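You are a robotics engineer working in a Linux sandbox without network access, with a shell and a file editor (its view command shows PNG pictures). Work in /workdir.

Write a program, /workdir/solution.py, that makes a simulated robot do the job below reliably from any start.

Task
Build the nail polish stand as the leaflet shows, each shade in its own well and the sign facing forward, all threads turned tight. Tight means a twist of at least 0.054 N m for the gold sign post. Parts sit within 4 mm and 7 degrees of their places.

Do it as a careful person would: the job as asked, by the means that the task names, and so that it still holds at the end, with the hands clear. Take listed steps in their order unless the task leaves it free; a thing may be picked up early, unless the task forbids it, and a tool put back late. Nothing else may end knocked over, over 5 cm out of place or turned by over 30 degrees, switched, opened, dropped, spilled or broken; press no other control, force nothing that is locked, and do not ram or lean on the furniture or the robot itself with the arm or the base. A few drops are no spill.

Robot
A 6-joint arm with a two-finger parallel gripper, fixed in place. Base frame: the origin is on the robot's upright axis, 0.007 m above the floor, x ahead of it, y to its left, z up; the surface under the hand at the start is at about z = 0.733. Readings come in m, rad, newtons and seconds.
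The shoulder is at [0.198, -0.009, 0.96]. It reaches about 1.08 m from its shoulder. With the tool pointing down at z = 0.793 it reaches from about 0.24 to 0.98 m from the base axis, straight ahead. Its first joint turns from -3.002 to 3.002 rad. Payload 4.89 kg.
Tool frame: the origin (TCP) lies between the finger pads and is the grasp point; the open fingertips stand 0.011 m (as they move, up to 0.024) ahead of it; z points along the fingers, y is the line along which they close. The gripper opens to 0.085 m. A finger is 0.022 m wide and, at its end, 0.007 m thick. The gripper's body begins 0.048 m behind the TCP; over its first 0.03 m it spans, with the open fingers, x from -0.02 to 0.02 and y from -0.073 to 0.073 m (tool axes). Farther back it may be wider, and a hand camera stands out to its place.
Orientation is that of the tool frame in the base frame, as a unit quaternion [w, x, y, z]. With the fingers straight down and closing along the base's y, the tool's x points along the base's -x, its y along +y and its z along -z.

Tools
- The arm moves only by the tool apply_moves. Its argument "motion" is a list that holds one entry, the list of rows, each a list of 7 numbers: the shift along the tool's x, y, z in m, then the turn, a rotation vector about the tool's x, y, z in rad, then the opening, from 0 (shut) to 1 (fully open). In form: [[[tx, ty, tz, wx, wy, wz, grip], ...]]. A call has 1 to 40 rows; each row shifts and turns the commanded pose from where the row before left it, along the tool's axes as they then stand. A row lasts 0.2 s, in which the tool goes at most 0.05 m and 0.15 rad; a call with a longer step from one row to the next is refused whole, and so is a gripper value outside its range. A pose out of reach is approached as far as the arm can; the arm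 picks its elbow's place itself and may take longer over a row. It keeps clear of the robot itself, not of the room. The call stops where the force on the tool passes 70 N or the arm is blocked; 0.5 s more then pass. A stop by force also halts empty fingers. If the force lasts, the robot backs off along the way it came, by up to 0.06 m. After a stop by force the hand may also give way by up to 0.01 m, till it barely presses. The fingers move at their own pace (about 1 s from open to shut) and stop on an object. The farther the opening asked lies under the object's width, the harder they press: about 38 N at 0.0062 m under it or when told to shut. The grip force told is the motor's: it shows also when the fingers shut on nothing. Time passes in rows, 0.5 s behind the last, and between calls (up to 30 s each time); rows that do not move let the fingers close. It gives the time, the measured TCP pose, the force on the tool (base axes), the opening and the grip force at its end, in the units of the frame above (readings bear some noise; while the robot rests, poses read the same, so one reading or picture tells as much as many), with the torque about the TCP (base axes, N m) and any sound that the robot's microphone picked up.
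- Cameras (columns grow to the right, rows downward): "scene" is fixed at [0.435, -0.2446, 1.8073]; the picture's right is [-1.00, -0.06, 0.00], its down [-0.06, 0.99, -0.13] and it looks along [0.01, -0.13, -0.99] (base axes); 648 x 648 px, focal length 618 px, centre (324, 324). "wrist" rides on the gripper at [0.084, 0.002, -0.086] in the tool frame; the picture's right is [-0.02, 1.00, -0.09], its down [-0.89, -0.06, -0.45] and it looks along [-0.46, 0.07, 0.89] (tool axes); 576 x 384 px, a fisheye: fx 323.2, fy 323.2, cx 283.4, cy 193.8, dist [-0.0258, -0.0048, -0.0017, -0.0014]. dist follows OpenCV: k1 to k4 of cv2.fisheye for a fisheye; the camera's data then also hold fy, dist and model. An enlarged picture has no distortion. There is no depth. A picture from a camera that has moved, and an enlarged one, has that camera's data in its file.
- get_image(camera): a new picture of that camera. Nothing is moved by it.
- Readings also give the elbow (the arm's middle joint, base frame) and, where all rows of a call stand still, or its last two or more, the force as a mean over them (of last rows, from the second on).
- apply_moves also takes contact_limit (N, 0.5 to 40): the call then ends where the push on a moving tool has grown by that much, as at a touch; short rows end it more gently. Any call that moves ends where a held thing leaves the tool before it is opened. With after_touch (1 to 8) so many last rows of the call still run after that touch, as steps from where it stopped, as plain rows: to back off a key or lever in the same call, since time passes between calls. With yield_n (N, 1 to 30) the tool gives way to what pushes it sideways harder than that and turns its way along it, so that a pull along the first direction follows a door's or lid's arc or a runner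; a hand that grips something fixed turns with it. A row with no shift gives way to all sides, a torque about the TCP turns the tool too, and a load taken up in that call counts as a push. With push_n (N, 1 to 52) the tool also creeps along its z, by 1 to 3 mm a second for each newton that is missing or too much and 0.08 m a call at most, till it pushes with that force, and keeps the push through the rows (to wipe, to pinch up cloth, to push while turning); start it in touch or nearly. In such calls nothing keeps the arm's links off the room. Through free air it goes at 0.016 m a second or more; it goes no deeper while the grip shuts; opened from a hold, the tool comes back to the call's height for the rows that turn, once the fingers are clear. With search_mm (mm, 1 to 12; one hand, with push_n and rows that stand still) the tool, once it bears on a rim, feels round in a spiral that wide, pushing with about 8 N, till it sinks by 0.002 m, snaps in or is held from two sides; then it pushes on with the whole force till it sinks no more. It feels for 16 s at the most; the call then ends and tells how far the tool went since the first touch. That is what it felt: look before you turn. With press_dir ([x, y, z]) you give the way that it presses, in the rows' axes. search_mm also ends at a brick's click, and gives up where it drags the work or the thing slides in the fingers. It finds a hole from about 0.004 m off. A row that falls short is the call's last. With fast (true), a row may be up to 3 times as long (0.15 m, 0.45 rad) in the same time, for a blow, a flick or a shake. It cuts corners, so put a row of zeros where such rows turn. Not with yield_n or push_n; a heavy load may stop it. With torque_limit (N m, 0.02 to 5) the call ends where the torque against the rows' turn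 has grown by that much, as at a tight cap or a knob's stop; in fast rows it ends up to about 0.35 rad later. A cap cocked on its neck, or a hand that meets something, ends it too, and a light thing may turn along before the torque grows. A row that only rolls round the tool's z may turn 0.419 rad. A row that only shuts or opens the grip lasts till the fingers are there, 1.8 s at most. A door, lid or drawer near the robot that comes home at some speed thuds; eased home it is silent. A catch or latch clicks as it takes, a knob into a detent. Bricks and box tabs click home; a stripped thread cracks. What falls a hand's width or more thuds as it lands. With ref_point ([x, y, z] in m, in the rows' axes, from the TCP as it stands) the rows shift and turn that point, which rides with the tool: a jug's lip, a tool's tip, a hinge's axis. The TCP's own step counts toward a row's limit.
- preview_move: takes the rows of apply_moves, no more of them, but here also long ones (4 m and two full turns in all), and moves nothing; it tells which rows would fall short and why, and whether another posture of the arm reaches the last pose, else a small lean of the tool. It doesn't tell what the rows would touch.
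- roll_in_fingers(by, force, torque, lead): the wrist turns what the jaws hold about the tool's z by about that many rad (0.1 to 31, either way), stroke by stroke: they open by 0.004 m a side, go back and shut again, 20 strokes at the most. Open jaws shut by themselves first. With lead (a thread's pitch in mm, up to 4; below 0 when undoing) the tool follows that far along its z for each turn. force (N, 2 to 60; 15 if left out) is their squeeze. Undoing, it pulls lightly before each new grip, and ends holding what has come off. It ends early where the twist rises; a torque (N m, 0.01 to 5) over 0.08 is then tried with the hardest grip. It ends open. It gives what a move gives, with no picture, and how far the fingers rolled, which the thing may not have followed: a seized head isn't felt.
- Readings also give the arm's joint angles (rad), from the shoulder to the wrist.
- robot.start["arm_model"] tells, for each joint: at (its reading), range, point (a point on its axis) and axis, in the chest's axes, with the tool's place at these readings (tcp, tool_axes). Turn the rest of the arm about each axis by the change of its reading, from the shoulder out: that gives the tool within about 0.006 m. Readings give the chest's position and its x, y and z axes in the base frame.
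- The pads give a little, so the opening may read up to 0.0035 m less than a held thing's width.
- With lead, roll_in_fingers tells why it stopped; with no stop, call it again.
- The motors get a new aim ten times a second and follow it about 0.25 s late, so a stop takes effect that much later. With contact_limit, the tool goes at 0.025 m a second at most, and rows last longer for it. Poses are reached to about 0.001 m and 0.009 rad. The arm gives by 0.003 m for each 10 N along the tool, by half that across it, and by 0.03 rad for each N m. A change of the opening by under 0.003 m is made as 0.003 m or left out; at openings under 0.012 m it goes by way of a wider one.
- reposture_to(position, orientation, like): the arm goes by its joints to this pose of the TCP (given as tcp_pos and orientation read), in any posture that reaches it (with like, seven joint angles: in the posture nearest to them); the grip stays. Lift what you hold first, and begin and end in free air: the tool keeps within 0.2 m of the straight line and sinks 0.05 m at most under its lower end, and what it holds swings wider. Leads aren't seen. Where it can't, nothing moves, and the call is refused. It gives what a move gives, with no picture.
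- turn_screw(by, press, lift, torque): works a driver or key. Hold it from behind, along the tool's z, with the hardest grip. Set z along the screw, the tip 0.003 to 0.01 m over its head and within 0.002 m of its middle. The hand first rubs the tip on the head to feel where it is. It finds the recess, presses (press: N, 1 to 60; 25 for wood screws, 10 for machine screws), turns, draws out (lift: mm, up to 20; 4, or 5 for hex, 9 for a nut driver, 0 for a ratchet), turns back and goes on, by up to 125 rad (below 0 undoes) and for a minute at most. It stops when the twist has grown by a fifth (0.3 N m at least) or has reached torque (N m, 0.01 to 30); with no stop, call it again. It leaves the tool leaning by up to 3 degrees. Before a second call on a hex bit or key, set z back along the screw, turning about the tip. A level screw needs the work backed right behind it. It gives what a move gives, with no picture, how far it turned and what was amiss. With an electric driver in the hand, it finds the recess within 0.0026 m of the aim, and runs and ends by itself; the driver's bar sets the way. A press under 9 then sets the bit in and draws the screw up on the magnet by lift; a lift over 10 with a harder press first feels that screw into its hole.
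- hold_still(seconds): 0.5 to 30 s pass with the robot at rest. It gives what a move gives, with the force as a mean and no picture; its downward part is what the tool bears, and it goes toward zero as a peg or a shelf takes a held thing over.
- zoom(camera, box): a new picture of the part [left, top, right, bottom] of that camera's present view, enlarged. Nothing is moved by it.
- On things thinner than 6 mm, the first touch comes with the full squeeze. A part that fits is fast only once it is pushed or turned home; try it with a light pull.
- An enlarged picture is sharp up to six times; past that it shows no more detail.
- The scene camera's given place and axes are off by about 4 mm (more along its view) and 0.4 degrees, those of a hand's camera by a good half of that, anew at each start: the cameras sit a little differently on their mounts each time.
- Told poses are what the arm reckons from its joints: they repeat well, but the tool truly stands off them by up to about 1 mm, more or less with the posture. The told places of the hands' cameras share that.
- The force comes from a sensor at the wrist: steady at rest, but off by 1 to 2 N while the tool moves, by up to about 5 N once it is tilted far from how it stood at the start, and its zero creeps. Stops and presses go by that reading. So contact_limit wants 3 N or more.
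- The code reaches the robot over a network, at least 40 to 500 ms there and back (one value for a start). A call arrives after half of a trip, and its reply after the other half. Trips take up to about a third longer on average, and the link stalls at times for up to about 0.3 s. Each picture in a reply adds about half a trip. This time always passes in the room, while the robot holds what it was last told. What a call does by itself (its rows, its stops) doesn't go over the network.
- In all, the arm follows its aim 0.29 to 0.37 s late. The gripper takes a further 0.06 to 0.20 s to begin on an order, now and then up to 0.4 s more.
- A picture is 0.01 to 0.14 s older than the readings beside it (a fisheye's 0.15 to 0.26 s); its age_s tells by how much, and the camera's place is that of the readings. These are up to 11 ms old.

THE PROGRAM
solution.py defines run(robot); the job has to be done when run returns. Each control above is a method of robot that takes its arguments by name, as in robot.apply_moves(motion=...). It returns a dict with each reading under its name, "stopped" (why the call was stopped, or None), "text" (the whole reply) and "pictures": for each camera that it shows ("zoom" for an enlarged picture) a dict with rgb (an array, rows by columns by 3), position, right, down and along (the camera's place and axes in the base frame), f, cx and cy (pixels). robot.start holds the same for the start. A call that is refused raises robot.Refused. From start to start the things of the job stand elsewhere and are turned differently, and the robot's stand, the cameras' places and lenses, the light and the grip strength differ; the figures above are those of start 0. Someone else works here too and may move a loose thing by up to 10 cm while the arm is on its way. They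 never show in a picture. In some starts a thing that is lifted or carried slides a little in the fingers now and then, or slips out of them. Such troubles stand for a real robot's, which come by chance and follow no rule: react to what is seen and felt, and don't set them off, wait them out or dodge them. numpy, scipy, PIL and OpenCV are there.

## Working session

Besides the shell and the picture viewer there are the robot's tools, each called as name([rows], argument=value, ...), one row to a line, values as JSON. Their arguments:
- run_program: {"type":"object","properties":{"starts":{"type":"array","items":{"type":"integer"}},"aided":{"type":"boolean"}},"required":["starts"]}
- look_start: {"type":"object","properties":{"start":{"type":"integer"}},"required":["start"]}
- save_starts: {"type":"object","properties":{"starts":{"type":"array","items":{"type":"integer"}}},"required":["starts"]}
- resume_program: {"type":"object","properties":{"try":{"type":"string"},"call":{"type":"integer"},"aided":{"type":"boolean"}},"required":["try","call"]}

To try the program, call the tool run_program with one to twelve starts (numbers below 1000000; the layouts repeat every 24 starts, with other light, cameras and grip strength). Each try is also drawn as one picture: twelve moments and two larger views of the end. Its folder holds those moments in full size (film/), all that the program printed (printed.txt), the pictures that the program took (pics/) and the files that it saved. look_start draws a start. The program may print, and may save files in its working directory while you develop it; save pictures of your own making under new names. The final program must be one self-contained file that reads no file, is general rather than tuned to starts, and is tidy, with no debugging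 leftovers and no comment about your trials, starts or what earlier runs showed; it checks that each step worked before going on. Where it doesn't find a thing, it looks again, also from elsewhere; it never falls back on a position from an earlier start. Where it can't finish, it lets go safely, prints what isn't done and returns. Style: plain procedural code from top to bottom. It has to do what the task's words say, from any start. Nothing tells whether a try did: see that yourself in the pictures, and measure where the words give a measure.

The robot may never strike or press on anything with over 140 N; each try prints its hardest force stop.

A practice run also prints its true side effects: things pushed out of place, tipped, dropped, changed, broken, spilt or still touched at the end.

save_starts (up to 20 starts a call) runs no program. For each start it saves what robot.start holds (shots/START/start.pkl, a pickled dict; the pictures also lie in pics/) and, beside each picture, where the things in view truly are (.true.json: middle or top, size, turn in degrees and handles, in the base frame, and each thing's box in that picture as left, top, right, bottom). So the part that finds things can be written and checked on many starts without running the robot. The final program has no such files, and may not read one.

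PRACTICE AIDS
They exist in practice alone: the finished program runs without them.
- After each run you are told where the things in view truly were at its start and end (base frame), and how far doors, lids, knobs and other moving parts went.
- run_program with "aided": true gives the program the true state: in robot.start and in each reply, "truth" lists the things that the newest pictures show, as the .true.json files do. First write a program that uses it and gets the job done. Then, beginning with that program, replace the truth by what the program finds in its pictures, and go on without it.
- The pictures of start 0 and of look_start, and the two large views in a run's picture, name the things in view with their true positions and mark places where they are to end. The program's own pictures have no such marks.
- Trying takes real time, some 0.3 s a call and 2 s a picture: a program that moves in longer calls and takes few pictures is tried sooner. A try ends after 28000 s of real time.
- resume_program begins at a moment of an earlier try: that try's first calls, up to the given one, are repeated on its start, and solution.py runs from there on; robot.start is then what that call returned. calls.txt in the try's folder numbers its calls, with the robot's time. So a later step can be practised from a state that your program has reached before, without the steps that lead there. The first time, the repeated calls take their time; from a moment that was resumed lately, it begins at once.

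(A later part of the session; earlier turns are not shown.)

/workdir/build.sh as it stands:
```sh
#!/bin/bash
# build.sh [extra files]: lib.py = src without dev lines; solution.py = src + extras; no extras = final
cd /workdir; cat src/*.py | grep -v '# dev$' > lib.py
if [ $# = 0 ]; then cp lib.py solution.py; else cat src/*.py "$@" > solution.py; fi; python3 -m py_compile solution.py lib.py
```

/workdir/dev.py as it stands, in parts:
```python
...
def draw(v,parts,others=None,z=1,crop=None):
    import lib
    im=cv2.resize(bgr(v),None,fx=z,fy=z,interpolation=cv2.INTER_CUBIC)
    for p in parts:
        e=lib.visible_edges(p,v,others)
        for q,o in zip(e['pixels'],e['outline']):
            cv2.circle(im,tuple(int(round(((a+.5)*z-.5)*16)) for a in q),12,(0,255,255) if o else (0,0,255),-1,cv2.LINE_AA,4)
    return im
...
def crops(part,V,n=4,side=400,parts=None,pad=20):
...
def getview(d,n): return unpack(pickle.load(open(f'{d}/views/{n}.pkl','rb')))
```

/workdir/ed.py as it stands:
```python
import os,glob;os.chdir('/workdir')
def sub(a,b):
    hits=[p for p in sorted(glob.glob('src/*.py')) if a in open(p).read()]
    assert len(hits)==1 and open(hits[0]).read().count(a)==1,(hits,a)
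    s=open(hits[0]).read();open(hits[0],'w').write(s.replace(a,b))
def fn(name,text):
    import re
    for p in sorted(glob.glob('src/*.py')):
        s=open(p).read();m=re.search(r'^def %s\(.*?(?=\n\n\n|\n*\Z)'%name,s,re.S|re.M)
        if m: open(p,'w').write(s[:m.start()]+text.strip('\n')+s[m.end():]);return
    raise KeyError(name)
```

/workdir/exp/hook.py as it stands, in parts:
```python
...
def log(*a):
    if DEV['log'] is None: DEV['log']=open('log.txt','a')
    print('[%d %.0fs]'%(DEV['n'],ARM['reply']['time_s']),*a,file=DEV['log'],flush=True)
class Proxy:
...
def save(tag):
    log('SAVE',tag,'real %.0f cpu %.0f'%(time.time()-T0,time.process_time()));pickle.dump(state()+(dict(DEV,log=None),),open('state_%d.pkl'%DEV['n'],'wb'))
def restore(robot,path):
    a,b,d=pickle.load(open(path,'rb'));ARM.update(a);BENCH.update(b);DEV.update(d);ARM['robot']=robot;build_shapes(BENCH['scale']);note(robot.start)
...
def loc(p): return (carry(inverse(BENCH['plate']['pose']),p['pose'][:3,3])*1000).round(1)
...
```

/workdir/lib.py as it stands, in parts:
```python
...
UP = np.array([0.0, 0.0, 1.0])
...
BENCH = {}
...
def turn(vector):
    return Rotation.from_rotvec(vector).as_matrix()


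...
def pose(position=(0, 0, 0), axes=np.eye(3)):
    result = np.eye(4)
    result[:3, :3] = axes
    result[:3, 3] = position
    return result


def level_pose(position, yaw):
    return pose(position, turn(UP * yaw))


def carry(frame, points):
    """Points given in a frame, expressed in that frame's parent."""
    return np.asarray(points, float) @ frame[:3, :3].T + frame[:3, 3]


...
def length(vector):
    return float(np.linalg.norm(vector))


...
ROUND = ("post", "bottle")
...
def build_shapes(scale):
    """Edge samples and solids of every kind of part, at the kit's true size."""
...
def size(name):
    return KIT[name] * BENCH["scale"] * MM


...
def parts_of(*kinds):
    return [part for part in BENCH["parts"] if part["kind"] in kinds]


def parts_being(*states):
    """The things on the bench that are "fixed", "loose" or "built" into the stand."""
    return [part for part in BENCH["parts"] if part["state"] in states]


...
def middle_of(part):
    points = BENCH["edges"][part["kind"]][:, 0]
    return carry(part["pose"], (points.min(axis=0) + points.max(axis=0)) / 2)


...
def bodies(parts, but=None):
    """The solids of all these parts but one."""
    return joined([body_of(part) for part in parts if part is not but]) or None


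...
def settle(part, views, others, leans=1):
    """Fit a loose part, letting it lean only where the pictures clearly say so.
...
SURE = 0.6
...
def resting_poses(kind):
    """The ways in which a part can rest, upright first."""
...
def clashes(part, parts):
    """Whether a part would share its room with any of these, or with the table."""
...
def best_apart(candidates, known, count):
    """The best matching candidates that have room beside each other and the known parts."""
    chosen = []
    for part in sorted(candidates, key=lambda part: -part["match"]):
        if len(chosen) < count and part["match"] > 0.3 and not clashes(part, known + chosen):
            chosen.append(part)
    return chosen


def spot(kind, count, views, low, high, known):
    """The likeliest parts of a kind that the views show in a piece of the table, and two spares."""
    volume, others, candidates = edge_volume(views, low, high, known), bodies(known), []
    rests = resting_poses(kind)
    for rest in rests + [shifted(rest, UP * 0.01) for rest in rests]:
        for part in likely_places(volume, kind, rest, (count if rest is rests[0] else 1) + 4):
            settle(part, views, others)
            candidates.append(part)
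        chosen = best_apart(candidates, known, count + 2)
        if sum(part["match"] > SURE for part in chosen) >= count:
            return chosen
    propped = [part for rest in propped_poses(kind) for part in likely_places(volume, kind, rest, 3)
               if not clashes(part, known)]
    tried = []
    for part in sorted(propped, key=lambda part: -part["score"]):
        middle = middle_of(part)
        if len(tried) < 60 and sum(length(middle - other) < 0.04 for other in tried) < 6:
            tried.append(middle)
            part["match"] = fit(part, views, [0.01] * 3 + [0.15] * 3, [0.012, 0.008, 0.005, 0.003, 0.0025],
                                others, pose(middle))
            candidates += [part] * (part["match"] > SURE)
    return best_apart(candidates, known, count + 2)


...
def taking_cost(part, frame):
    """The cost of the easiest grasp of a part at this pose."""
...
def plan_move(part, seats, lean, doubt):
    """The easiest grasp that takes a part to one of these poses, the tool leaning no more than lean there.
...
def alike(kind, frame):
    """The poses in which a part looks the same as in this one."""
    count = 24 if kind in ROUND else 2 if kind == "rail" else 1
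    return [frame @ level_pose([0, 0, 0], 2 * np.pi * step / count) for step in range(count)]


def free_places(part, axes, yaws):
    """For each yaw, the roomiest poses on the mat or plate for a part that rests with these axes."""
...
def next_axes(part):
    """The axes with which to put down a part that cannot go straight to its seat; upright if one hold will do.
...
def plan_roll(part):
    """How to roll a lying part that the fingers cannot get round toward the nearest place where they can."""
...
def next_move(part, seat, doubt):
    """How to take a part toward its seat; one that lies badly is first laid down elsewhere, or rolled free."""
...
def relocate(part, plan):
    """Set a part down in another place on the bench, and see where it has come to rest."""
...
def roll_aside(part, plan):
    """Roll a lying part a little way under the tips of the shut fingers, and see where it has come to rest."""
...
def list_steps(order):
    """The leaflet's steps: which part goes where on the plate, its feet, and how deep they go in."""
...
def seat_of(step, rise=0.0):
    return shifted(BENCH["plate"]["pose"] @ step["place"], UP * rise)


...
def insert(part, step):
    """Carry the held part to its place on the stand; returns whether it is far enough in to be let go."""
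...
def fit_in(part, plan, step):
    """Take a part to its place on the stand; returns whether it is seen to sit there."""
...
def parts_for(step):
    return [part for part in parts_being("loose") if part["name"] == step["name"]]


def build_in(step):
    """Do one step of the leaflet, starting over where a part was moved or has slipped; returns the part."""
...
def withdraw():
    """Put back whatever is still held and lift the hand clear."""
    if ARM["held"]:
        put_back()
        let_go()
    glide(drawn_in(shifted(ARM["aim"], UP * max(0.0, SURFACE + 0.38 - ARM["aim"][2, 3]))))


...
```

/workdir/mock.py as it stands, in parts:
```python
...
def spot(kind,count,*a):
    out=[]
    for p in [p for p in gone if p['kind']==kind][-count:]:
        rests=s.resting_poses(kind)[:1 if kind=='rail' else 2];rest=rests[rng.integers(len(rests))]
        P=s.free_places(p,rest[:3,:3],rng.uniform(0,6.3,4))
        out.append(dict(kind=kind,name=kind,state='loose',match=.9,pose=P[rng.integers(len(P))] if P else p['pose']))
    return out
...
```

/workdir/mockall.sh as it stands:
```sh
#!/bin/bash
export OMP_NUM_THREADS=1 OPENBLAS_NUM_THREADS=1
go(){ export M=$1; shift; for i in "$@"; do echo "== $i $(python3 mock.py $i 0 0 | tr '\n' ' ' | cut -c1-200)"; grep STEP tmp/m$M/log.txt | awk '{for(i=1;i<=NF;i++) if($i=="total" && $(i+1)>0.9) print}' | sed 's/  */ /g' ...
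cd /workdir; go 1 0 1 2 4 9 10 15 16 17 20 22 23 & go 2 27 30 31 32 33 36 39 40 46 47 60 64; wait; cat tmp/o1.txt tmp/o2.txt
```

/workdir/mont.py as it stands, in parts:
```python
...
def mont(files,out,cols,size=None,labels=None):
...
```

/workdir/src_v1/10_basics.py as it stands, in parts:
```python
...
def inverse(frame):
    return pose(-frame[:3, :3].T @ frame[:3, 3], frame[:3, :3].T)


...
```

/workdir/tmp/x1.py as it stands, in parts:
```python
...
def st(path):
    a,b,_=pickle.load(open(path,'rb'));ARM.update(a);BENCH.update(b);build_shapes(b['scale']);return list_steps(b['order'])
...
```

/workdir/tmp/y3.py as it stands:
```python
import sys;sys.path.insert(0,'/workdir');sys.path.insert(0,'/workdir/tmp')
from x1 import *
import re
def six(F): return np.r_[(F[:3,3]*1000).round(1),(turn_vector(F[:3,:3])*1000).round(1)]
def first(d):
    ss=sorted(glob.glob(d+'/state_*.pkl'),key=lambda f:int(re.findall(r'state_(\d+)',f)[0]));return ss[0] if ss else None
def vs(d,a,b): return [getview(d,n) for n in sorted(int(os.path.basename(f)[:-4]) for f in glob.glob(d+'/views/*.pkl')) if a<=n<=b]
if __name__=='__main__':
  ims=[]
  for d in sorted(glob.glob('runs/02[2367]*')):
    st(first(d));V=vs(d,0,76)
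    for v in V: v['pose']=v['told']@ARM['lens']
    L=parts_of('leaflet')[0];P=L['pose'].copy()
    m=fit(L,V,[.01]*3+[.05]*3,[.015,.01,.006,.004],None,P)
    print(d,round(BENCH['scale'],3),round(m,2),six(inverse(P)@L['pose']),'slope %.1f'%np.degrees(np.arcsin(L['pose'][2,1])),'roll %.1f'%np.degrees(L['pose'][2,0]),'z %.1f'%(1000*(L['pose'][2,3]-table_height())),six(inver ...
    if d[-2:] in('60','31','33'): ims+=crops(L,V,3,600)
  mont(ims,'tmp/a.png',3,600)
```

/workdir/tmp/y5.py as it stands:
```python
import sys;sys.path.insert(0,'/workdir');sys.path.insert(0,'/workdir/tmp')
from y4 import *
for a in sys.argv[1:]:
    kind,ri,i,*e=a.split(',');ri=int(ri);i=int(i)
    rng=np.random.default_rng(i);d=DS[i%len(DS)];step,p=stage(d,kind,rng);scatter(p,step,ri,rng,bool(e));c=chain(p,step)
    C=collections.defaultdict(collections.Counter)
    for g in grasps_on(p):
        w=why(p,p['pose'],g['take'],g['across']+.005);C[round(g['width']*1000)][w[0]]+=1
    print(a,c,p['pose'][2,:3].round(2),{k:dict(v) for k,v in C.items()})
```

```bash
cd /workdir
cat > exp/flip.py <<'E'

def stage_as(part, axes, lean=1.0):
    places=[p for p in free_places(part,axes,np.arange(12)*np.pi/6) if abs(p[2,0])<.9 or taking_cost(part,p)<1]
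    plan=plan_move(part,[e for p in places for e in alike(part['kind'],p)],lean,0)
    log('STAGE',part['name'],plan['total'],axes[2].round(2),loc(dict(pose=plan['seat'])));c=middle_of(dict(part,pose=plan['seat']))
    relocate(part,plan)
    return near(part['kind'],c)
def near(kind,c): return min([p for p in parts_being('loose') if p['kind']==kind],key=lambda p:length(middle_of(p)-c))
def recover(part,step):
    for a in range(8):
        plan=next_move(part,seat_of(step),a)
        log('RECOVER',part['name'],a,loc(part),part['pose'][2,:3].round(2),plan.get('move'),plan['total'],plan.get('cost'))
        if plan['total']==np.inf or plan['move']=='fit': return part
        c=middle_of(dict(part,pose=plan.get('seat',part['pose'])))
        (roll_aside if plan['move']=='roll' else relocate)(part,plan);part=near(part['kind'],c)
def force_roll(part,toward):
    global taking_cost
    tc=taking_cost;taking_cost=lambda p,f:0 if (f[:3,3]-p['pose'][:3,3])@toward>0 else np.inf
    plan=plan_roll(part);taking_cost=tc
    log('ROLL',loc(part),plan['total'],plan.get('stroke'))
    if plan['total']==np.inf: return part
    c=middle_of(part);roll_aside(part,plan);return near(part['kind'],c)
def t_sign(steps):
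    p=stage_as(parts_of('sign')[0],turn([-.95,0,0]));recover(p,steps[-1])
def t_rail(steps):
    global open_sides
    p=min(parts_of('rail'),key=lambda p:taking_cost(p,p['pose']))
    p=stage_as(p,turn([0,np.pi/2,0]));o=open_sides
    try:
        open_sides=lambda q:[-UP] if abs(q['pose'][2,0])>.9 else o(q);p=stage_as(p,turn([np.pi,0,0]))
    finally: open_sides=o
    p=recover(p,steps[4]);p=stage_as(p,turn([0,np.pi/2,0]))
    try:
        open_sides=lambda q:[np.array([0,1.,0]),np.array([0,-1.,0])] if abs(q['pose'][2,0])>.9 else o(q);p=stage_as(p,turn([np.pi/2,0,0]))
    finally: open_sides=o
    recover(p,steps[4])
def t_bottle(steps):
    p=[b for b in parts_of('bottle') if b['pose'][2,2]<.5][0]
    for i in range(2): p=force_roll(p,BENCH['mat'][:3,1])
def t_post(steps):
    p=stage_as(min(parts_of('post'),key=lambda p:loc(p)[1]),turn([np.pi/2,0,0]))
    for i in range(2): p=force_roll(p,BENCH['mat'][:3,1]*(1-2*i))
    build_in(steps[0])
def run(robot):
    restore(Proxy(robot),'/workdir/runs/027_start30/state_76.pkl')
    L=parts_of('leaflet')[0];BENCH['back']=BENCH['back']@pose([0,.0025,0]);L['pose']=BENCH['back']@pose(axes=turn([np.arcsin(L['pose'][2,1])+.06,0,0]))
    steps=list_steps(BENCH['order'])
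    for t in (t_bottle,t_sign,t_rail,t_post):
        try: t(steps)
        except Exception: log(traceback.format_exc());withdraw()
        save(t.__name__)
    withdraw()
E
./build.sh exp/hook.py exp/flip.py
```

```text
(no output)
```

resume_program(try="027_start30", call=76)

```text
start 30: the program ran to its end; ended at 1069 s after 279 calls; force stops 0; side effects: none; picture: runs/028_start30/film.png
truly, at the start (base frame, m): pink stepped side middle [0.183, -0.548, 0.808], turned -89.0 degrees; pink stepped side middle [0.184, -0.603, 0.808], turned -89.0 degrees; cream bottle rail middle [0.161, -0.352, 0.766], turned 3.0 degrees; cream bottle rail middle [0.157, -0.418, 0.766], turned 1.0 degrees; cream bottle rail middle [0.146, -0.5, 0.766], turned 175.0 degrees; red nail polish middle [0.501, -0.334, 0.793], turned 144.0 degrees; orange nail polish middle [0.686, -0.583, 0.793], turned -167.0 degrees; yellow nail polish middle [0.578, -0.5, 0.793], turned -148.0 degrees; pink nail polish middle [0.565, -0.321, 0.793], turned -157.0 degrees; green nail polish middle [0.732, -0.431, 0.793], turned -145.0 degrees; teal nail polish middle [0.652, -0.544, 0.793], turned -42.0 degrees; blue nail polish middle [0.74, -0.345, 0.793], turned 9.0 degrees; purple nail polish middle [0.537, -0.361, 0.793], turned -28.0 degrees; white nail polish middle [0.373, -0.325, 0.793], turned -94.0 degrees; grey nail polish middle [0.371, -0.364, 0.793], turned 110.0 degrees; brown nail polish middle [0.46, -0.295, 0.78], turned -164.0 degrees
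truly, at the end (base frame, m): pink stepped side middle [0.183, -0.548, 0.808], turned -89.0 degrees; pink stepped side middle [0.184, -0.603, 0.808], turned -89.0 degrees; cream bottle rail middle [0.161, -0.352, 0.766], turned 3.0 degrees; cream bottle rail middle [0.637, -0.483, 0.766], turned 150.0 degrees; cream bottle rail middle [0.146, -0.5, 0.766], turned 175.0 degrees; red nail polish middle [0.501, -0.334, 0.793], turned 144.0 degrees; orange nail polish middle [0.686, -0.583, 0.793], turned -167.0 degrees; yellow nail polish middle [0.578, -0.5, 0.793], turned -148.0 degrees; pink nail polish middle [0.565, -0.321, 0.793], turned -157.0 degrees; green nail polish middle [0.732, -0.431, 0.793], turned -145.0 degrees; teal nail polish middle [0.652, -0.544, 0.793], turned -42.0 degrees; blue nail polish middle [0.74, -0.345, 0.793], turned 9.0 degrees; purple nail polish middle [0.537, -0.361, 0.793], turned -28.0 degrees; white nail polish middle [0.373, -0.325, 0.793], turned -94.0 degrees; grey nail polish middle [0.371, -0.364, 0.793], turned 110.0 degrees; brown nail polish middle [0.46, -0.295, 0.78], turned -164.0 degrees
```

```bash
cd /workdir && grep -v -E " level | below |named" runs/028_start30/log.txt | sed -e 's/  */ /g' -e 's/; the commanded.*//' | cut -c1-150
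```

```text
[76 166s] Traceback (most recent call last):
 File "solution.py", line 2093, in run
 try: t(steps)
 ~^^^^^^^
 File "solution.py", line 2082, in t_bottle
 p=[b for b in parts_of('bottle') if b['pose'][2,2]<.5][0]
 ~~~~~~~~~~~~~~~~~~~~~~~~~~~~~~~~~~~~~~~~~~~~~~~~~~~~^^^
IndexError: list index out of range

[77 168s] SAVE t_bottle real 93 cpu 0
[77 168s] STAGE sign 0.6379428041742348 [-0. -0.81 0.58] [-7.9 14.1 6.1]
[79 176s] glance sign 79 0.93 [ 0.05 -0. -0. 0. -0. 0.8 ]
[81 185s] glance sign 81 0.9 [-0.07 0.03 -0. 0. 0. -0.1 ]
[82 188s] shut 0.0048 0.0045642675135749875 [-1.2, -0.9, -1.1]
[84 191s] hold 84 0.82 [-0.29 -1.42 0.17 0. 0. 4.8 ] 0.0048
[86 200s] hold 86 0.82 [ 0.06 -0.06 -0.15 0.7 -0. 1.4 ] 0.0048
[88 205s] pressed [-1.18 -1.03 -0.28 -7.4 -1.7 2.2 ] [-0.8, -1.2, -0.9] True
[91 212s] glance sign 91 0.39 [ 2.42 0.64 0.89 0. 41.1 -29.4 ]
[91 212s] FIND AGAIN sign [-7.9 14.1 6.1]
[102 243s] spot sign 1 [0.64, 0.42]
[102 243s] found sign 0.64 [ 34.2 -63.2 12.1] [ 0.3776 -0.458 0.7939] [-0. 0.91 0.41]
[102 243s] RECOVER sign 0 [ 34.2 -63.2 10.7] [-0. 0.91 0.41] relocate 3.987376167829318 0.8999999999999999
[104 257s] glance sign 104 0.61 [ 0.82 -0.08 0.18 0. -2.4 -1.1 ]
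[106 266s] glance sign 106 0.6 [-0.53 0.03 -0.06 -0. 0.8 0.4 ]
[107 268s] shut 0.0 0.015149483662078682 [-1.4, -0.3, -0.4]
[109 275s] FIND AGAIN sign [ 33.9 -63.2 10.7]
[119 302s] spot sign 1 [0.61, 0.43]
[119 302s] found sign 0.61 [ 34. -63.1 13.2] [ 0.378 -0.4583 0.7942] [0. 0.92 0.38]
[119 302s] RECOVER sign 1 [ 34. -63.1 10.8] [0. 0.92 0.38] relocate 4.004382981816976 0.9160652008775126
[121 316s] glance sign 121 0.58 [ 1.1 -0.1 0.25 -0. -0.3 -0.1 ]
[123 325s] glance sign 123 0.58 [-0.73 0.06 -0.15 -0. -0.1 -0. ]
[124 327s] shut 0.0 0.015149483662078682 [-0.9, 0.0, -0.4]
[126 334s] FIND AGAIN sign [ 33.6 -63.1 10.8]
[136 360s] spot sign 1 [0.62, 0.45]
[136 360s] found sign 0.62 [ 33.5 -62.9 13.6] [ 0.3785 -0.4585 0.7944] [0. 0.93 0.37]
[136 360s] RECOVER sign 2 [ 33.5 -62.9 13.6] [0. 0.93 0.37] relocate 4.01005148853942 0.9214414616907175
[138 374s] glance sign 138 0.61 [-0.14 0.19 -0.47 -0. -0.2 -0.1 ]
[140 382s] glance sign 140 0.62 [ 0.85 -0.05 0.12 -0. -0.4 -0.1 ]
[141 385s] shut 0.0 0.015149483662078682 [-1.2, -1.4, -0.1]
[143 391s] FIND AGAIN sign [ 33. -63.5 13.6]
[153 418s] spot sign 1 [0.62, 0.42]
[153 418s] found sign 0.62 [ 33.7 -63. 13.1] [ 0.3783 -0.4583 0.7942] [0. 0.92 0.38]
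[153 418s] RECOVER sign 3 [ 33.7 -63. 10.9] [0. 0.92 0.38] relocate 3.9973132744864865 0.9091038022987413
[155 432s] glance sign 155 0.59 [ 1.16 0.03 -0.08 -0. -1. -0.4 ]
[157 440s] glance sign 157 0.57 [-0.8 -0.07 0.17 0. 0.2 0.1 ]
[158 443s] shut 0.0 0.015149483662078682 [-2.1, -0.5, -0.7]
[160 449s] FIND AGAIN sign [ 33.3 -63.1 10.9]
[170 476s] spot sign 1 [0.61, 0.37]
[170 476s] found sign 0.61 [ 33.6 -62.8 13.6] [ 0.3785 -0.4587 0.7942] [0. 0.93 0.37]
[170 476s] RECOVER sign 4 [ 33.6 -62.8 13.6] [0. 0.93 0.37] relocate 4.128590917321363 1.0399749599289019
[172 490s] glance sign 172 0.6 [ 0.14 0.09 -0.22 -0. -0.2 -0.1 ]
[174 498s] glance sign 174 0.6 [ 0.63 0.06 -0.17 -0. -0.8 -0.3 ]
[175 500s] shut 0.0 0.015149483662078682 [-1.9, -0.9, -1.4]
[177 507s] FIND AGAIN sign [ 33.1 -63.5 13.6]
[187 534s] spot sign 1 [0.62]
[187 534s] found sign 0.62 [ 33.4 -62.8 13.1] [ 0.3786 -0.4586 0.7939] [0. 0.93 0.37]
[187 534s] RECOVER sign 5 [ 33.4 -62.8 10.8] [0. 0.93 0.37] relocate 4.138917606907753 1.0592586088351055
[189 547s] glance sign 189 0.61 [ 1.1 0.1 -0.26 -0. -0.1 -0. ]
[191 556s] glance sign 191 0.59 [ 0.11 -0.09 0.21 -0. -0. -0. ]
[192 558s] shut 0.0 0.015149483662078682 [-2.0, -1.3, -0.2]
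[194 564s] FIND AGAIN sign [ 32.4 -63.4 10.8]
[204 591s] spot sign 1 [0.61, 0.48, 0.45]
[204 591s] found sign 0.61 [ 33.6 -62.9 13.1] [ 0.3784 -0.4585 0.7941] [-0. 0.92 0.38]
[204 591s] RECOVER sign 6 [ 33.6 -62.9 10.8] [-0. 0.92 0.38] relocate 4.072489955774729 0.9837953457444893
[206 606s] glance sign 206 0.55 [ 1.24 -0.01 0.02 0. -0.9 -0.4 ]
[208 614s] glance sign 208 0.6 [ 0.24 -0.04 0.1 0. -0.1 -0. ]
[209 617s] shut 0.0 0.015149483662078682 [-2.2, -1.3, -1.7]
[211 623s] FIND AGAIN sign [ 32.2 -63.4 10.8]
[221 650s] spot sign 1 [0.62, 0.4]
[221 650s] found sign 0.62 [ 33.4 -62.7 13.4] [ 0.3786 -0.4587 0.794 ] [0. 0.93 0.37]
[221 650s] RECOVER sign 7 [ 33.4 -62.7 11. ] [0. 0.93 0.37] relocate 4.32715421264753 1.0156123200852187
[223 664s] glance sign 223 0.59 [ 0.06 0.07 -0.18 0. 1. 0.4 ]
[225 672s] glance sign 225 0.54 [-1.78 0.04 -0.09 -0. -1.2 -0.5 ]
[226 675s] shut 0.0 0.015149483662078682 [-0.8, -0.4, -0.8]
[228 681s] FIND AGAIN sign [ 35.1 -62.2 11. ]
[238 708s] spot sign 1 [0.62, 0.4, 0.37]
[238 708s] found sign 0.62 [ 33.6 -62.8 13.1] [ 0.3784 -0.4587 0.7939] [0. 0.93 0.37]
[238 708s] SAVE t_sign real 542 cpu 73
[238 708s] STAGE rail 1.011133785007857 [-1. 0. 0.] [-184.2 -72.5 93.4]
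[240 723s] glance rail 240 0.97 [ 0.43 0.07 0. 0. -0. -0.6 ]
[242 732s] glance rail 242 0.96 [-0.23 -0.01 0. 0. -0. 0.2 ]
[243 734s] shut 0.0387 0.03865060575325202 [-1.9, -2.1, -1.6]
[245 738s] hold 245 0.95 [-0.03 0.25 -0.07 -0.6 -0. 0.5 ] 0.0387
[248 749s] hold 248 0.91 [-0.16 0. -0.16 -0.4 0. 0.5 ] 0.0387
[250 755s] pressed [-0.14 -0.34 0.28 -3.1 1.3 0.2 ] [-1.0, -0.7, -0.9] True
[253 761s] glance rail 253 0.91 [ 0. -0.23 0.07 -0.1 -0. 0. ]
[253 761s] STAGE rail 1.554951930194406 [ 0. 0. -1.] [240. -80. 1.7]
[255 768s] glance rail 255 0.8 [-0. 0.05 0.71 -5.5 0. -0. ]
[257 776s] glance rail 257 0.85 [ 0. -0.25 -0.15 2.6 0. -0. ]
[258 778s] shut 0.0387 0.03865060575325202 [-1.8, -1.5, -0.9]
[260 782s] hold 260 0.85 [-0.61 -0.42 -0.29 -0. -0. -2.8 ] 0.0387
[263 794s] hold 263 0.85 [-0.42 -0.04 0.35 1. -0. 0.4 ] 0.0387
[265 799s] pressed [ 0.35 -0.28 -0.21 -2.8 5.4 -5. ] [-1.5, -2.9, -1.5] True
[268 805s] glance rail 268 0.7 [ 2.27 -0.06 -0. 0. 0. -3.6 ]
[268 805s] RECOVER rail 0 [242.3 -80. 1.7] [ 0. -0. -1.] relocate 4.0967090520953775 0.75
[270 814s] glance rail 270 0.72 [-0.05 -0.3 -0. -0. 0. 1.6 ]
[272 824s] glance rail 272 0.73 [-0.01 -0.23 -0. -0. 0. -0.2 ]
[273 826s] shut 0.0387 0.03865060575325202 [-2.2, -2.2, -1.5]
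[275 830s] hold 275 0.92 [ 7.22 -0.01 6.11 0.8 0. -0.8 ] 0.0387
[278 841s] hold 278 0.9 [-0.02 0.11 1.15 -1. 0. 0.8 ] 0.0387
[280 847s] pressed [ 0.53 0.08 -0.03 -1.7 0.6 -0.2 ] [0.4, -1.6, -0.6] True
[283 853s] glance rail 283 0.88 [ 0. 0.08 -0.23 13.9 -0. -0. ]
[283 853s] RECOVER rail 1 [-175.8 -87.7 93.4] [-1. -0. 0.] relocate 4.621395714301972 1.2545720895574948
[285 859s] glance rail 285 0.8 [ -0. -0.44 -0.83 -13.8 -0. 0. ]
[287 867s] glance rail 287 0.87 [-0. 0.32 0.03 -1.1 -0. 0. ]
[288 870s] shut 0.0387 0.03865060575325202 [-2.1, -1.6, -0.6]
[290 873s] hold 290 0.87 [-0.15 -0.62 0.44 -1.2 -0. -2.7 ] 0.0387
[293 885s] hold 293 0.91 [ 0.08 -0.08 -0.1 -0.3 -0.1 1. ] 0.0387
[295 890s] pressed [-0.19 0.31 0.17 -1.6 -1.2 4.5 ] [-2.0, -2.0, 1.2] True
[298 897s] glance rail 298 0.95 [-0.41 -0.05 0. 0. -0. 3.5 ]
[298 897s] RECOVER rail 2 [239.6 -80. -15.3] [0. 0. 1.] fit 1.801368005452293 1.1928048462648762
[298 897s] STAGE rail 0.9306620874133457 [-1. 0. 0.] [-184.2 -72.5 93.4]
[300 906s] glance rail 300 0.97 [ 0.07 0.33 0. -0. -0. -1.7 ]
[302 916s] glance rail 302 0.96 [-0.06 0.4 -0. 0. 0. 0.6 ]
[303 918s] shut 0.0387 0.03865060575325202 [-1.5, -2.5, -0.6]
[305 922s] hold 305 0.95 [ 0. -0.36 -0.16 0.8 0. -0. ] 0.0387
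[308 933s] hold 308 0.91 [-0.06 -0.04 -0.2 -0.7 0. 1.1 ] 0.0387
[310 938s] pressed [-0.23 0.7 -0.78 4.2 2.9 -0.1 ] [-0.9, -1.7, 0.3] True
[313 945s] glance rail 313 0.91 [ 0. 0.85 -0.99 4.9 0. 0. ]
[313 945s] STAGE rail 0.9231929756644339 [0. 1. 0.] [-265.6 -12.7 4. ]
[315 952s] glance rail 315 0.84 [-0. 0.01 -0.07 2.7 -0. -0. ]
[317 960s] glance rail 317 0.9 [-0. 0.09 0.16 1.7 -0. 0. ]
[318 963s] shut 0.0177 0.017091725157216974 [-2.0, -2.8, -1.2]
[320 966s] hold 320 0.88 [-0.01 -0.06 0.12 0.4 0. 0.4 ] 0.0177
[323 977s] hold 323 0.9 [ 0.08 -0.13 -0.28 0. 0. -0.2 ] 0.0177
[325 983s] pressed [ 0.6 0.09 0.12 1.8 -3.6 -0.9 ] [0.8, -0.5, 0.7] True
[328 989s] glance rail 328 0.92 [ 0.29 -0. 0.38 0. -3. -0. ]
[328 989s] RECOVER rail 0 [-266.1 -12.8 4. ] [ 0. -1. 0.] relocate 3.2135701677190345 0.0
[330 993s] glance rail 330 0.93 [-0.18 0. 0.1 0. 0.1 0. ]
[332 1002s] glance rail 332 0.89 [ 0.14 0. -0.28 0. -0.1 0. ]
[333 1004s] shut 0.0177 0.017091725157216974 [-1.0, -0.4, 3.6]
[335 1008s] hold 335 0.94 [-0.3 -0.09 0.22 -0.1 0. 0.5 ] 0.0177
[337 1016s] hold 337 0.95 [ 0.05 0.31 -0. -0.4 0. -0.3 ] 0.0177
[339 1022s] pressed [ 0.48 0.19 0.06 8.3 2. -1.7 ] [-0.5, -0.6, -0.5] True
[342 1028s] glance rail 342 0.34 [ 1.81 -0.97 -0.81 -0. 4. -4.7 ]
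[342 1028s] FIND AGAIN rail [-237.2 -15.3 -2.9]
[353 1057s] spot rail 1 [0.91]
[353 1057s] found rail 0.91 [-235.7 -12.3 -15.4] [ 0.6367 -0.4828 0.7659] [ 0. -0. 1.]
[353 1057s] RECOVER rail 1 [-235.7 -12.3 -15.4] [ 0. -0. 1.] fit 2.6312787629036376 1.5887769115655952
[353 1057s] SAVE t_rail real 951 cpu 91
[353 1057s] Traceback (most recent call last):
 File "solution.py", line 2093, in run
 try: t(steps)
 ~^^^^^^^
 File "solution.py", line 2085, in t_post
 p=stage_as(min(parts_of('post'),key=lambda p:loc(p)[1]),turn([np.pi/2,0,0]))
 File "solution.py", line 2049, in stage_as
 log('STAGE',part['name'],plan['total'],axes[2].round(2),loc(dict(pose=plan['seat'])));c=middle_of(dict(part,pose=plan['seat']))
 ~~~~^^^^^^^^
KeyError: 'seat'

[354 1067s] SAVE t_post real 959 cpu 94
```

```bash
cd /workdir && export OMP_NUM_THREADS=1 OPENBLAS_NUM_THREADS=1; cat > tmp/p33.py <<'E'
from ed import *
sub('''    """The likeliest parts of a kind that the views show in a piece of the table, and two spares."""
''','''    """The likeliest parts of a kind that the views show in a piece of the table, and two spares.

    A flat part matches fairly well even the wrong way up, so more is asked of it before the search ends."""
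''')
sub('''        if sum(part["match"] > SURE for part in chosen) >= count:
            return chosen
''','''        if sum(part["match"] > (SURE if kind in ROUND else 0.72) for part in chosen) >= count:
            return chosen
''')
sub('''    """The best matching candidates that have room beside each other and the known parts."""
    chosen = []
    for part in sorted(candidates, key=lambda part: -part["match"]):
''','''    """The best matching candidates that have room beside each other and the known parts.

    Upside down a part hides its holes and so matches more easily; that is held against it."""
    chosen = []
    for part in sorted(candidates, key=lambda part: 0.1 * (part["pose"][2, 2] < -0.9) - part["match"]):
''')
E
PYTHONPATH=. python3 tmp/p33.py; ./build.sh exp/hook.py; cat > tmp/y6.py <<'E'
import sys;sys.path.insert(0,'/workdir');sys.path.insert(0,'/workdir/tmp')
from y3 import *
d,kind,a,b=sys.argv[1],sys.argv[2],int(sys.argv[3]),int(sys.argv[4])
st(first(d));V=vs(d,a,b)
BENCH['parts']=V[-1]['parts'];BENCH['plate']=parts_of('plate')[0]
c=np.mean([bp(v,288,288,BENCH['mat'][2,3]) for v in V],0);x,y,_=carry(inverse(BENCH['mat']),c)
ba=lib.best_apart;ALL=[]
def ba2(c,k,n): ALL[:]=c;return ba(c,k,n)
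lib.best_apart=ba2
t=time.time();ch=spot(kind,1,V,np.array([x-.25,y-.25]),np.array([x+.25,y+.25]),BENCH['parts']);print(len(V),time.time()-t)
def info(p): return round(p['match'],2),(carry(inverse(BENCH['mat']),middle_of(p))*1000).round(1),p['pose'][2,:3].round(2),bool(clashes(p,BENCH['parts']))
for p in sorted(ALL,key=lambda p:-p['match'])[:6]: print(*info(p))
for p in ch: settle(p,V,bodies(BENCH['parts']),5);print('chosen',*info(p))
mont(crops(ch[0],V,3,500),'tmp/a.png',3,500)
E
python3 tmp/y6.py runs/028_start30 sign 92 102; python3 tmp/y6.py runs/028_start30 sign 110 119
```

```text
5 6.107897520065308
0.77 [ 20.3 -35.1   7.8] [ 0.   -0.91 -0.41] False
0.73 [ 20.3 -35.    5.9] [-0.   -0.94  0.34] True
0.63 [ 23.  -40.6  21.1] [-0.    0.91  0.41] False
0.58 [13.8 -3.2 -2.2] [-0. -0.  1.] True
0.57 [ 22.5 -39.5  19.8] [-0.    0.94 -0.35] False
0.47 [  1.1 -50.1  19.2] [ 0.    0.94 -0.34] False
chosen 0.78 [ 20.3 -35.1   8. ] [ 0.   -0.91 -0.41] False
chosen 0.38 [-40.3 -72.8   8.7] [-0.  1.  0.] False
5 5.9296958446502686
0.75 [ 20.1 -35.2   8. ] [ 0.   -0.92 -0.38] False
0.72 [ 20.2 -35.3   7. ] [-0.   -0.93  0.37] True
0.61 [ 22.7 -40.3  21.4] [0.   0.92 0.38] False
0.6 [ 22.6 -40.2  21.2] [-0.    0.93 -0.38] False
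0.47 [-15.  -58.2  17.3] [ 0.01  0.95 -0.33] False
0.46 [ 75.4 -13.9  21.1] [0.   0.93 0.37] False
chosen 0.75 [ 20.2 -35.2   8.1] [ 0.   -0.92 -0.38] False
chosen 0.39 [-23.7 -43.4  18.4] [0. 0. 1.] True
```

View /workdir/tmp/a.png

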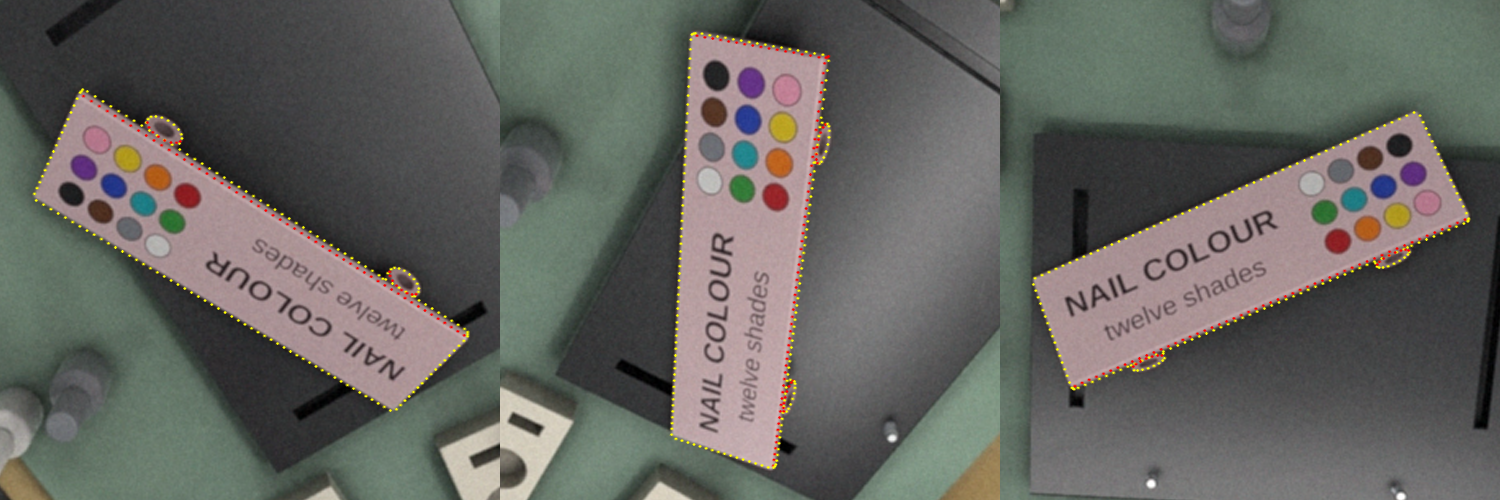

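```bash
cd /workdir && python3 - <<'E'
s=open('exp/flip.py').read()
a=s.index('def t_bottle');b=s.index('def run')
s=s[:a]+'''def lay(p,frames):
    plan=plan_move(p,frames,1.0,0);log('LAY',plan['total']);c=middle_of(dict(p,pose=plan['seat']));relocate(p,plan);return near(p['kind'],c)
def t_bottle(steps):
    p=stage_as(parts_for(steps[7])[0],turn([1.3,0,0]));R=resting_poses('bottle')[1]
    p=lay(p,[BENCH['mat']@level_pose([-size('plate_x')-.026,y,-size('plate_h')],a)@R for a in(0,np.pi) for y in(-.03,0,.03)])
    p=force_roll(p,BENCH['mat'][:3,0]);recover(p,steps[7])
def t_post(steps):
    p=stage_as(min(parts_of('post'),key=lambda p:loc(p)[1]),turn([1.35,0,0]));R=resting_poses('post')[1]
    p=lay(p,[BENCH['back']@level_pose([x,-.031,0],a)@R for a in(-np.pi/2,np.pi/2) for x in(0,.02)])
    for i in range(2): p=force_roll(p,BENCH['mat'][:3,1])
    p=recover(p,steps[0]);log('FIT',fit_in(p,next_move(p,seat_of(steps[0]),0),steps[0]));p['state']='built'
'''+s[b:]
s=s.replace('(t_bottle,t_sign,t_rail,t_post)','(t_sign,t_bottle,t_post)')
open('exp/flip.py','w').write(s)
E
./build.sh exp/hook.py exp/flip.py
```

```text
(no output)
```

resume_program(try="027_start30", call=76)

```text
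start 30: the program ran to its end; ended at 844 s after 213 calls; force stops 0; side effects: none; picture: runs/029_start30/film.png
truly, at the start (base frame, m): pink stepped side middle [0.183, -0.548, 0.808], turned -89.0 degrees; pink stepped side middle [0.184, -0.603, 0.808], turned -89.0 degrees; cream bottle rail middle [0.161, -0.352, 0.766], turned 3.0 degrees; cream bottle rail middle [0.157, -0.418, 0.766], turned 1.0 degrees; cream bottle rail middle [0.146, -0.5, 0.766], turned 175.0 degrees; red nail polish middle [0.501, -0.334, 0.793], turned 144.0 degrees; orange nail polish middle [0.686, -0.583, 0.793], turned -167.0 degrees; yellow nail polish middle [0.578, -0.5, 0.793], turned -148.0 degrees; pink nail polish middle [0.565, -0.321, 0.793], turned -157.0 degrees; green nail polish middle [0.732, -0.431, 0.793], turned -145.0 degrees; teal nail polish middle [0.652, -0.544, 0.793], turned -42.0 degrees; blue nail polish middle [0.74, -0.345, 0.793], turned 9.0 degrees; purple nail polish middle [0.537, -0.361, 0.793], turned -28.0 degrees; white nail polish middle [0.373, -0.325, 0.793], turned -94.0 degrees; grey nail polish middle [0.371, -0.364, 0.793], turned 110.0 degrees; brown nail polish middle [0.46, -0.295, 0.78], turned -164.0 degrees
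truly, at the end (base frame, m): pink stepped side middle [0.183, -0.548, 0.808], turned -89.0 degrees; pink stepped side middle [0.184, -0.603, 0.808], turned -89.0 degrees; cream bottle rail middle [0.161, -0.352, 0.766], turned 3.0 degrees; cream bottle rail middle [0.157, -0.418, 0.766], turned 1.0 degrees; cream bottle rail middle [0.146, -0.5, 0.766], turned 175.0 degrees; red nail polish middle [0.501, -0.334, 0.793], turned 144.0 degrees; orange nail polish middle [0.686, -0.583, 0.793], turned -167.0 degrees; yellow nail polish middle [0.578, -0.5, 0.793], turned -148.0 degrees; pink nail polish middle [0.565, -0.321, 0.793], turned -157.0 degrees; green nail polish middle [0.732, -0.431, 0.793], turned -145.0 degrees; teal nail polish middle [0.652, -0.544, 0.793], turned -42.0 degrees; blue nail polish middle [0.74, -0.345, 0.793], turned 9.0 degrees; purple nail polish middle [0.537, -0.361, 0.793], turned -28.0 degrees; white nail polish middle [0.49, -0.458, 0.809], turned -94.0 degrees; grey nail polish middle [0.371, -0.364, 0.793], turned 110.0 degrees; brown nail polish middle [0.46, -0.295, 0.78], turned -164.0 degrees
```

```bash
cd /workdir && grep -v -E " level | below |named|glance.* 0\.[789][0-9]? \[|miss|stand " runs/029_start30/log.txt | sed -e 's/  */ /g' -e 's/; the commanded.*//' | cut -c1-150
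```

```text
[76 166s] STAGE sign 0.6379428041742348 [-0. -0.81 0.58] [-7.9 14.1 6.1]
[81 186s] shut 0.0048 0.0045642675135749875 [-1.0, -0.3, -0.2]
[83 190s] hold 83 0.83 [ 0.1 -0.61 0.22 -0.6 -0. -0.2 ] 0.0048
[85 198s] hold 85 0.79 [ 0.15 -0.26 5.83 -0.7 0. 4.7 ] 0.0048
[87 204s] pressed [-0.61 -1.13 0.35 -1.1 4.4 1.4 ] [-1.6, -1.1, -0.4] True
[90 210s] glance sign 90 0.45 [ 3.36 -1.22 -1.71 -0. 1.3 -0.9 ]
[90 210s] FIND AGAIN sign [-7.9 14.1 6.1]
[101 241s] spot sign 1 [0.78, 0.46, 0.41]
[101 241s] found sign 0.78 [ 3.8 -4.2 19. ] [ 0.3857 -0.4726 0.7814] [ 0. -0.89 -0.46]
[101 241s] RECOVER sign 0 [ 3.8 -4.2 18.1] [ 0. -0.89 -0.46] relocate 3.367504329870269 0.3
[106 269s] apply_moves {} wrist_force: [-2.2, -0.8, -0.3]|mean force: [-1.88, -0.78, -0.28]|ft_torque: [0.06, -0.25, -0.21]|grip_width: 0.0|stopped in
[106 270s] shut 0.0 0.015149483662078682 [-2.2, -0.8, -0.3]
[108 277s] FIND AGAIN sign [ 4.8 -7.1 18.1]
[118 305s] spot sign 1 [0.74, 0.37, 0.35]
[118 305s] found sign 0.74 [ 9.7 -18.4 17. ] [ 0.3743 -0.4615 0.781 ] [-0. -0.92 -0.4 ]
[118 305s] RECOVER sign 1 [ 9.7 -18.4 16.9] [-0. -0.92 -0.4 ] relocate 6.7226271595153495 0.668963015544708
[122 331s] glance sign 122 0.62 [ 0.35 -0.59 1.36 -0. -3.7 -1.6 ]
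[123 333s] shut 0.0 0.015149483662078682 [-1.3, -0.6, -0.8]
[125 340s] FIND AGAIN sign [ 10.5 -19.9 16.9]
[135 367s] RECOVER sign 2 [ 12.8 -23.3 17. ] [ 0. -0.91 -0.41] relocate 3.4393380187428475 0.3210960953733414
[141 392s] FIND AGAIN sign [ 13.2 -23.6 17. ]
[151 419s] RECOVER sign 3 [ 14.9 -25.8 17.1] [-0. -0.91 -0.41] relocate 3.5477383145158825 0.42137811865434466
[155 437s] glance sign 155 0.61 [ 2.44 -0.52 1.15 -0. -21.2 -9.5 ]
[157 443s] FIND AGAIN sign [ 15. -26. 17.1]
[167 471s] RECOVER sign 4 [ 14.2 -32. 17.1] [-0.04 -0.95 -0.31] relocate 3.6184924691724287 0.41677632893767164
[169 480s] glance sign 169 0.6 [-1.86 0.12 -0.14 0. 0.1 0. ]
[171 489s] glance sign 171 0.65 [-4.09 -0.23 1.26 0.6 14.7 4.7 ]
[173 495s] FIND AGAIN sign [ 15.2 -30.5 17.1]
[184 524s] RECOVER sign 5 [ 17.2 -37.2 10.4] [-0.06 -0.96 -0.27] relocate inf None
[184 524s] SAVE t_sign real 300 cpu 37
[184 524s] STAGE white bottle 0.44754108136781057 [0. 0.96 0.27] [ -43.7 -169.2 -4.1]
[189 545s] shut 0.0141 0.01408125083975262 [-0.5, -0.9, -0.3]
[191 548s] hold 191 0.84 [ 0.01 -0.43 0.06 1.3 -0. -0.3 ] 0.0141
[194 559s] hold 194 0.84 [-0.09 -0.15 0.12 0.4 -0. -0.1 ] 0.0141
[196 564s] pressed [-0.16 0.36 -0.06 -9.9 -3.3 -1.6 ] [-1.6, -1.5, -1.1] True
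[199 570s] FIND AGAIN white bottle [ -43.7 -169.2 -4.1]
[209 598s] LAY 0.7258342166416883
[214 618s] shut 0.0141 0.01408125083975262 [-0.4, -0.9, 0.0]
[216 621s] hold 216 0.83 [-0.33 -0.71 0.75 2. 0. -3.4 ] 0.0141
[218 629s] hold 218 0.83 [ 0.05 0.02 -0.11 0. 0. 0.1 ] 0.0141
[220 635s] pressed [-0.01 -0.64 -0.03 -1.8 -1. -1. ] [-0.6, -0.4, 0.7] True
[223 641s] ROLL [-142.5 -5.6 -3.2] 8.427440525593608 [-0.027 -0.0004 -0. ]
[228 658s] bears [-1.3, -0.3, -0.7] [-1.3 0.78 3.98 -2. -0. 4.4 ]
[229 663s] rolled [-1.1, -0.2, 3.7] [26.01 0.67 3.88 -2. -2. 2.4 ]
[230 668s] FIND AGAIN white bottle [-142.2 -5.2 -3.2]
[240 695s] spot bottle 1 [0.83, 0.4]
[240 695s] found bottle 0.83 [-128.5 -5.5 -3.5] [ 0.53 -0.5266 0.7692] [ 0. 1. -0.]
[240 695s] RECOVER white bottle 0 [-128.5 -5.5 -3.2] [ 0. 1. -0.] roll 8.338047538053557 None
[245 713s] bears [0.0, -0.8, -0.5] [-0.38 0.43 3.78 2. 2. 7.4 ]
[246 718s] rolled [-0.3, -1.4, 4.5] [-27.78 0.11 3.98 0. -4. -2.6 ]
[247 723s] FIND AGAIN white bottle [-127.9 -5.1 -3.2]
[257 750s] spot bottle 1 [0.86, 0.44, 0.37]
[257 750s] found bottle 0.86 [-142.3 -5.6 -3.5] [ 0.5441 -0.5263 0.7692] [ 0. 1. -0.]
[257 750s] RECOVER white bottle 1 [-142.3 -5.6 -3.2] [ 0. 1. -0.] relocate 3.996105502581031 0.7776891204045371
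[262 773s] shut 0.0141 0.01408125083975262 [-1.2, -0.3, 0.4]
[264 776s] hold 264 0.84 [ 0.03 0.17 0.27 -1.2 -0. 0.9 ] 0.0141
[267 786s] hold 267 0.8 [-0.11 -0.03 0.12 -0.2 -0. 0.3 ] 0.0141
[269 792s] pressed [-0.67 -0.41 0.32 -5.4 -2. 2.9 ] [-0.5, -0.8, 0.2] True
[272 798s] RECOVER white bottle 2 [-89.6 -39.4 0. ] [0. 0. 1.] fit 0.029451579512022475 0.017604346095031344
[272 798s] SAVE t_bottle real 592 cpu 48
[272 798s] STAGE post 0.584671770934843 [0. 0.98 0.22] [-42.6 -71.6 6.5]
[277 813s] shut 0.0135 0.013498578391211134 [-1.2, -1.9, -0.5]
[279 816s] hold 279 0.93 [-0.36 -0.1 0.55 -1. -0. 0.4 ] 0.0135
[282 827s] hold 282 0.91 [-0.09 -0.12 -0.2 -2.4 0. 1.3 ] 0.0135
[284 833s] pressed [-0.46 -0.05 0.88 -6.9 -5.7 0.4 ] [-0.9, -1.0, 1.0] False
[287 839s] glance post 287 0.58 [-1.51 -1.48 2.53 -4.4 2.5 -1.1 ]
[287 839s] LAY inf
[287 839s] Traceback (most recent call last):
 File "solution.py", line 2101, in run
 try: t(steps)
 ~^^^^^^^
 File "solution.py", line 2093, in t_post
 p=lay(p,[BENCH['back']@level_pose([x,-.031,0],a)@R for a in(-np.pi/2,np.pi/2) for x in(0,.02)])
 File "solution.py", line 2086, in lay
 plan=plan_move(p,frames,1.0,0);log('LAY',plan['total']);c=middle_of(dict(p,pose=plan['seat']));relocate(p,plan);return near(p['kind'],c)
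 ~~~~^^^^^^^^
KeyError: 'seat'

[288 842s] SAVE t_post real 641 cpu 50
```

```bash
cd /workdir; sed -n '/^\[101 /,/^\[141 /p' runs/029_start30/log.txt | grep -v below | sed -e 's/  */ /g' | cut -c1-260; cat > tmp/y7.py <<'E'
import sys;sys.path.insert(0,'/workdir');sys.path.insert(0,'/workdir/tmp')
from y3 import *
d,kind=sys.argv[1:3];ims=[]
for n in sys.argv[3:]:
    v=getview(d,int(n));build_shapes(v['scale']);ims.append(draw(v,[p for p in v['parts'] if p['kind']==kind],z=2))
mont(ims,'tmp/a.png',min(len(ims),2),900)
E
python3 tmp/y7.py runs/029_start30 sign 105 122
```

```text
[101 241s] spot sign 1 [0.78, 0.46, 0.41]
[101 241s] found sign 0.78 [ 3.8 -4.2 19. ] [ 0.3857 -0.4726 0.7814] [ 0. -0.89 -0.46]
[101 241s] RECOVER sign 0 [ 3.8 -4.2 18.1] [ 0. -0.89 -0.46] relocate 3.367504329870269 0.3
[103 260s] glance sign 103 0.85 [ 0.02 -0.27 0.52 0. -0.4 -0.2 ]
[105 269s] glance sign 105 0.73 [ 0.48 -1.14 2.21 0. -13.5 -7. ]
[106 269s] apply_moves {} wrist_force: [-2.2, -0.8, -0.3]|mean force: [-1.88, -0.78, -0.28]|ft_torque: [0.06, -0.25, -0.21]|grip_width: 0.0|stopped in row 2: the held thing left the tool; the commanded pose is now the measured one
[106 270s] shut 0.0 0.015149483662078682 [-2.2, -0.8, -0.3]
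[108 277s] FIND AGAIN sign [ 4.8 -7.1 18.1]
[118 305s] spot sign 1 [0.74, 0.37, 0.35]
[118 305s] found sign 0.74 [ 9.7 -18.4 17. ] [ 0.3743 -0.4615 0.781 ] [-0. -0.92 -0.4 ]
[118 305s] RECOVER sign 1 [ 9.7 -18.4 16.9] [-0. -0.92 -0.4 ] relocate 6.7226271595153495 0.668963015544708
[120 322s] glance sign 120 0.85 [ 0.05 -0.1 0.24 0. 0.9 0.4 ]
[122 331s] glance sign 122 0.62 [ 0.35 -0.59 1.36 -0. -3.7 -1.6 ]
[123 333s] shut 0.0 0.015149483662078682 [-1.3, -0.6, -0.8]
[125 340s] FIND AGAIN sign [ 10.5 -19.9 16.9]
[135 367s] RECOVER sign 2 [ 12.8 -23.3 17. ] [ 0. -0.91 -0.41] relocate 3.4393380187428475 0.3210960953733414
[137 376s] glance sign 137 0.89 [-0.02 -0.2 0.45 -0. 0.6 0.3 ]
[139 385s] glance sign 139 0.72 [ 0.65 -0.69 1.53 0. -23.9 -10.7 ]
[141 392s] FIND AGAIN sign [ 13.2 -23.6 17. ]
```

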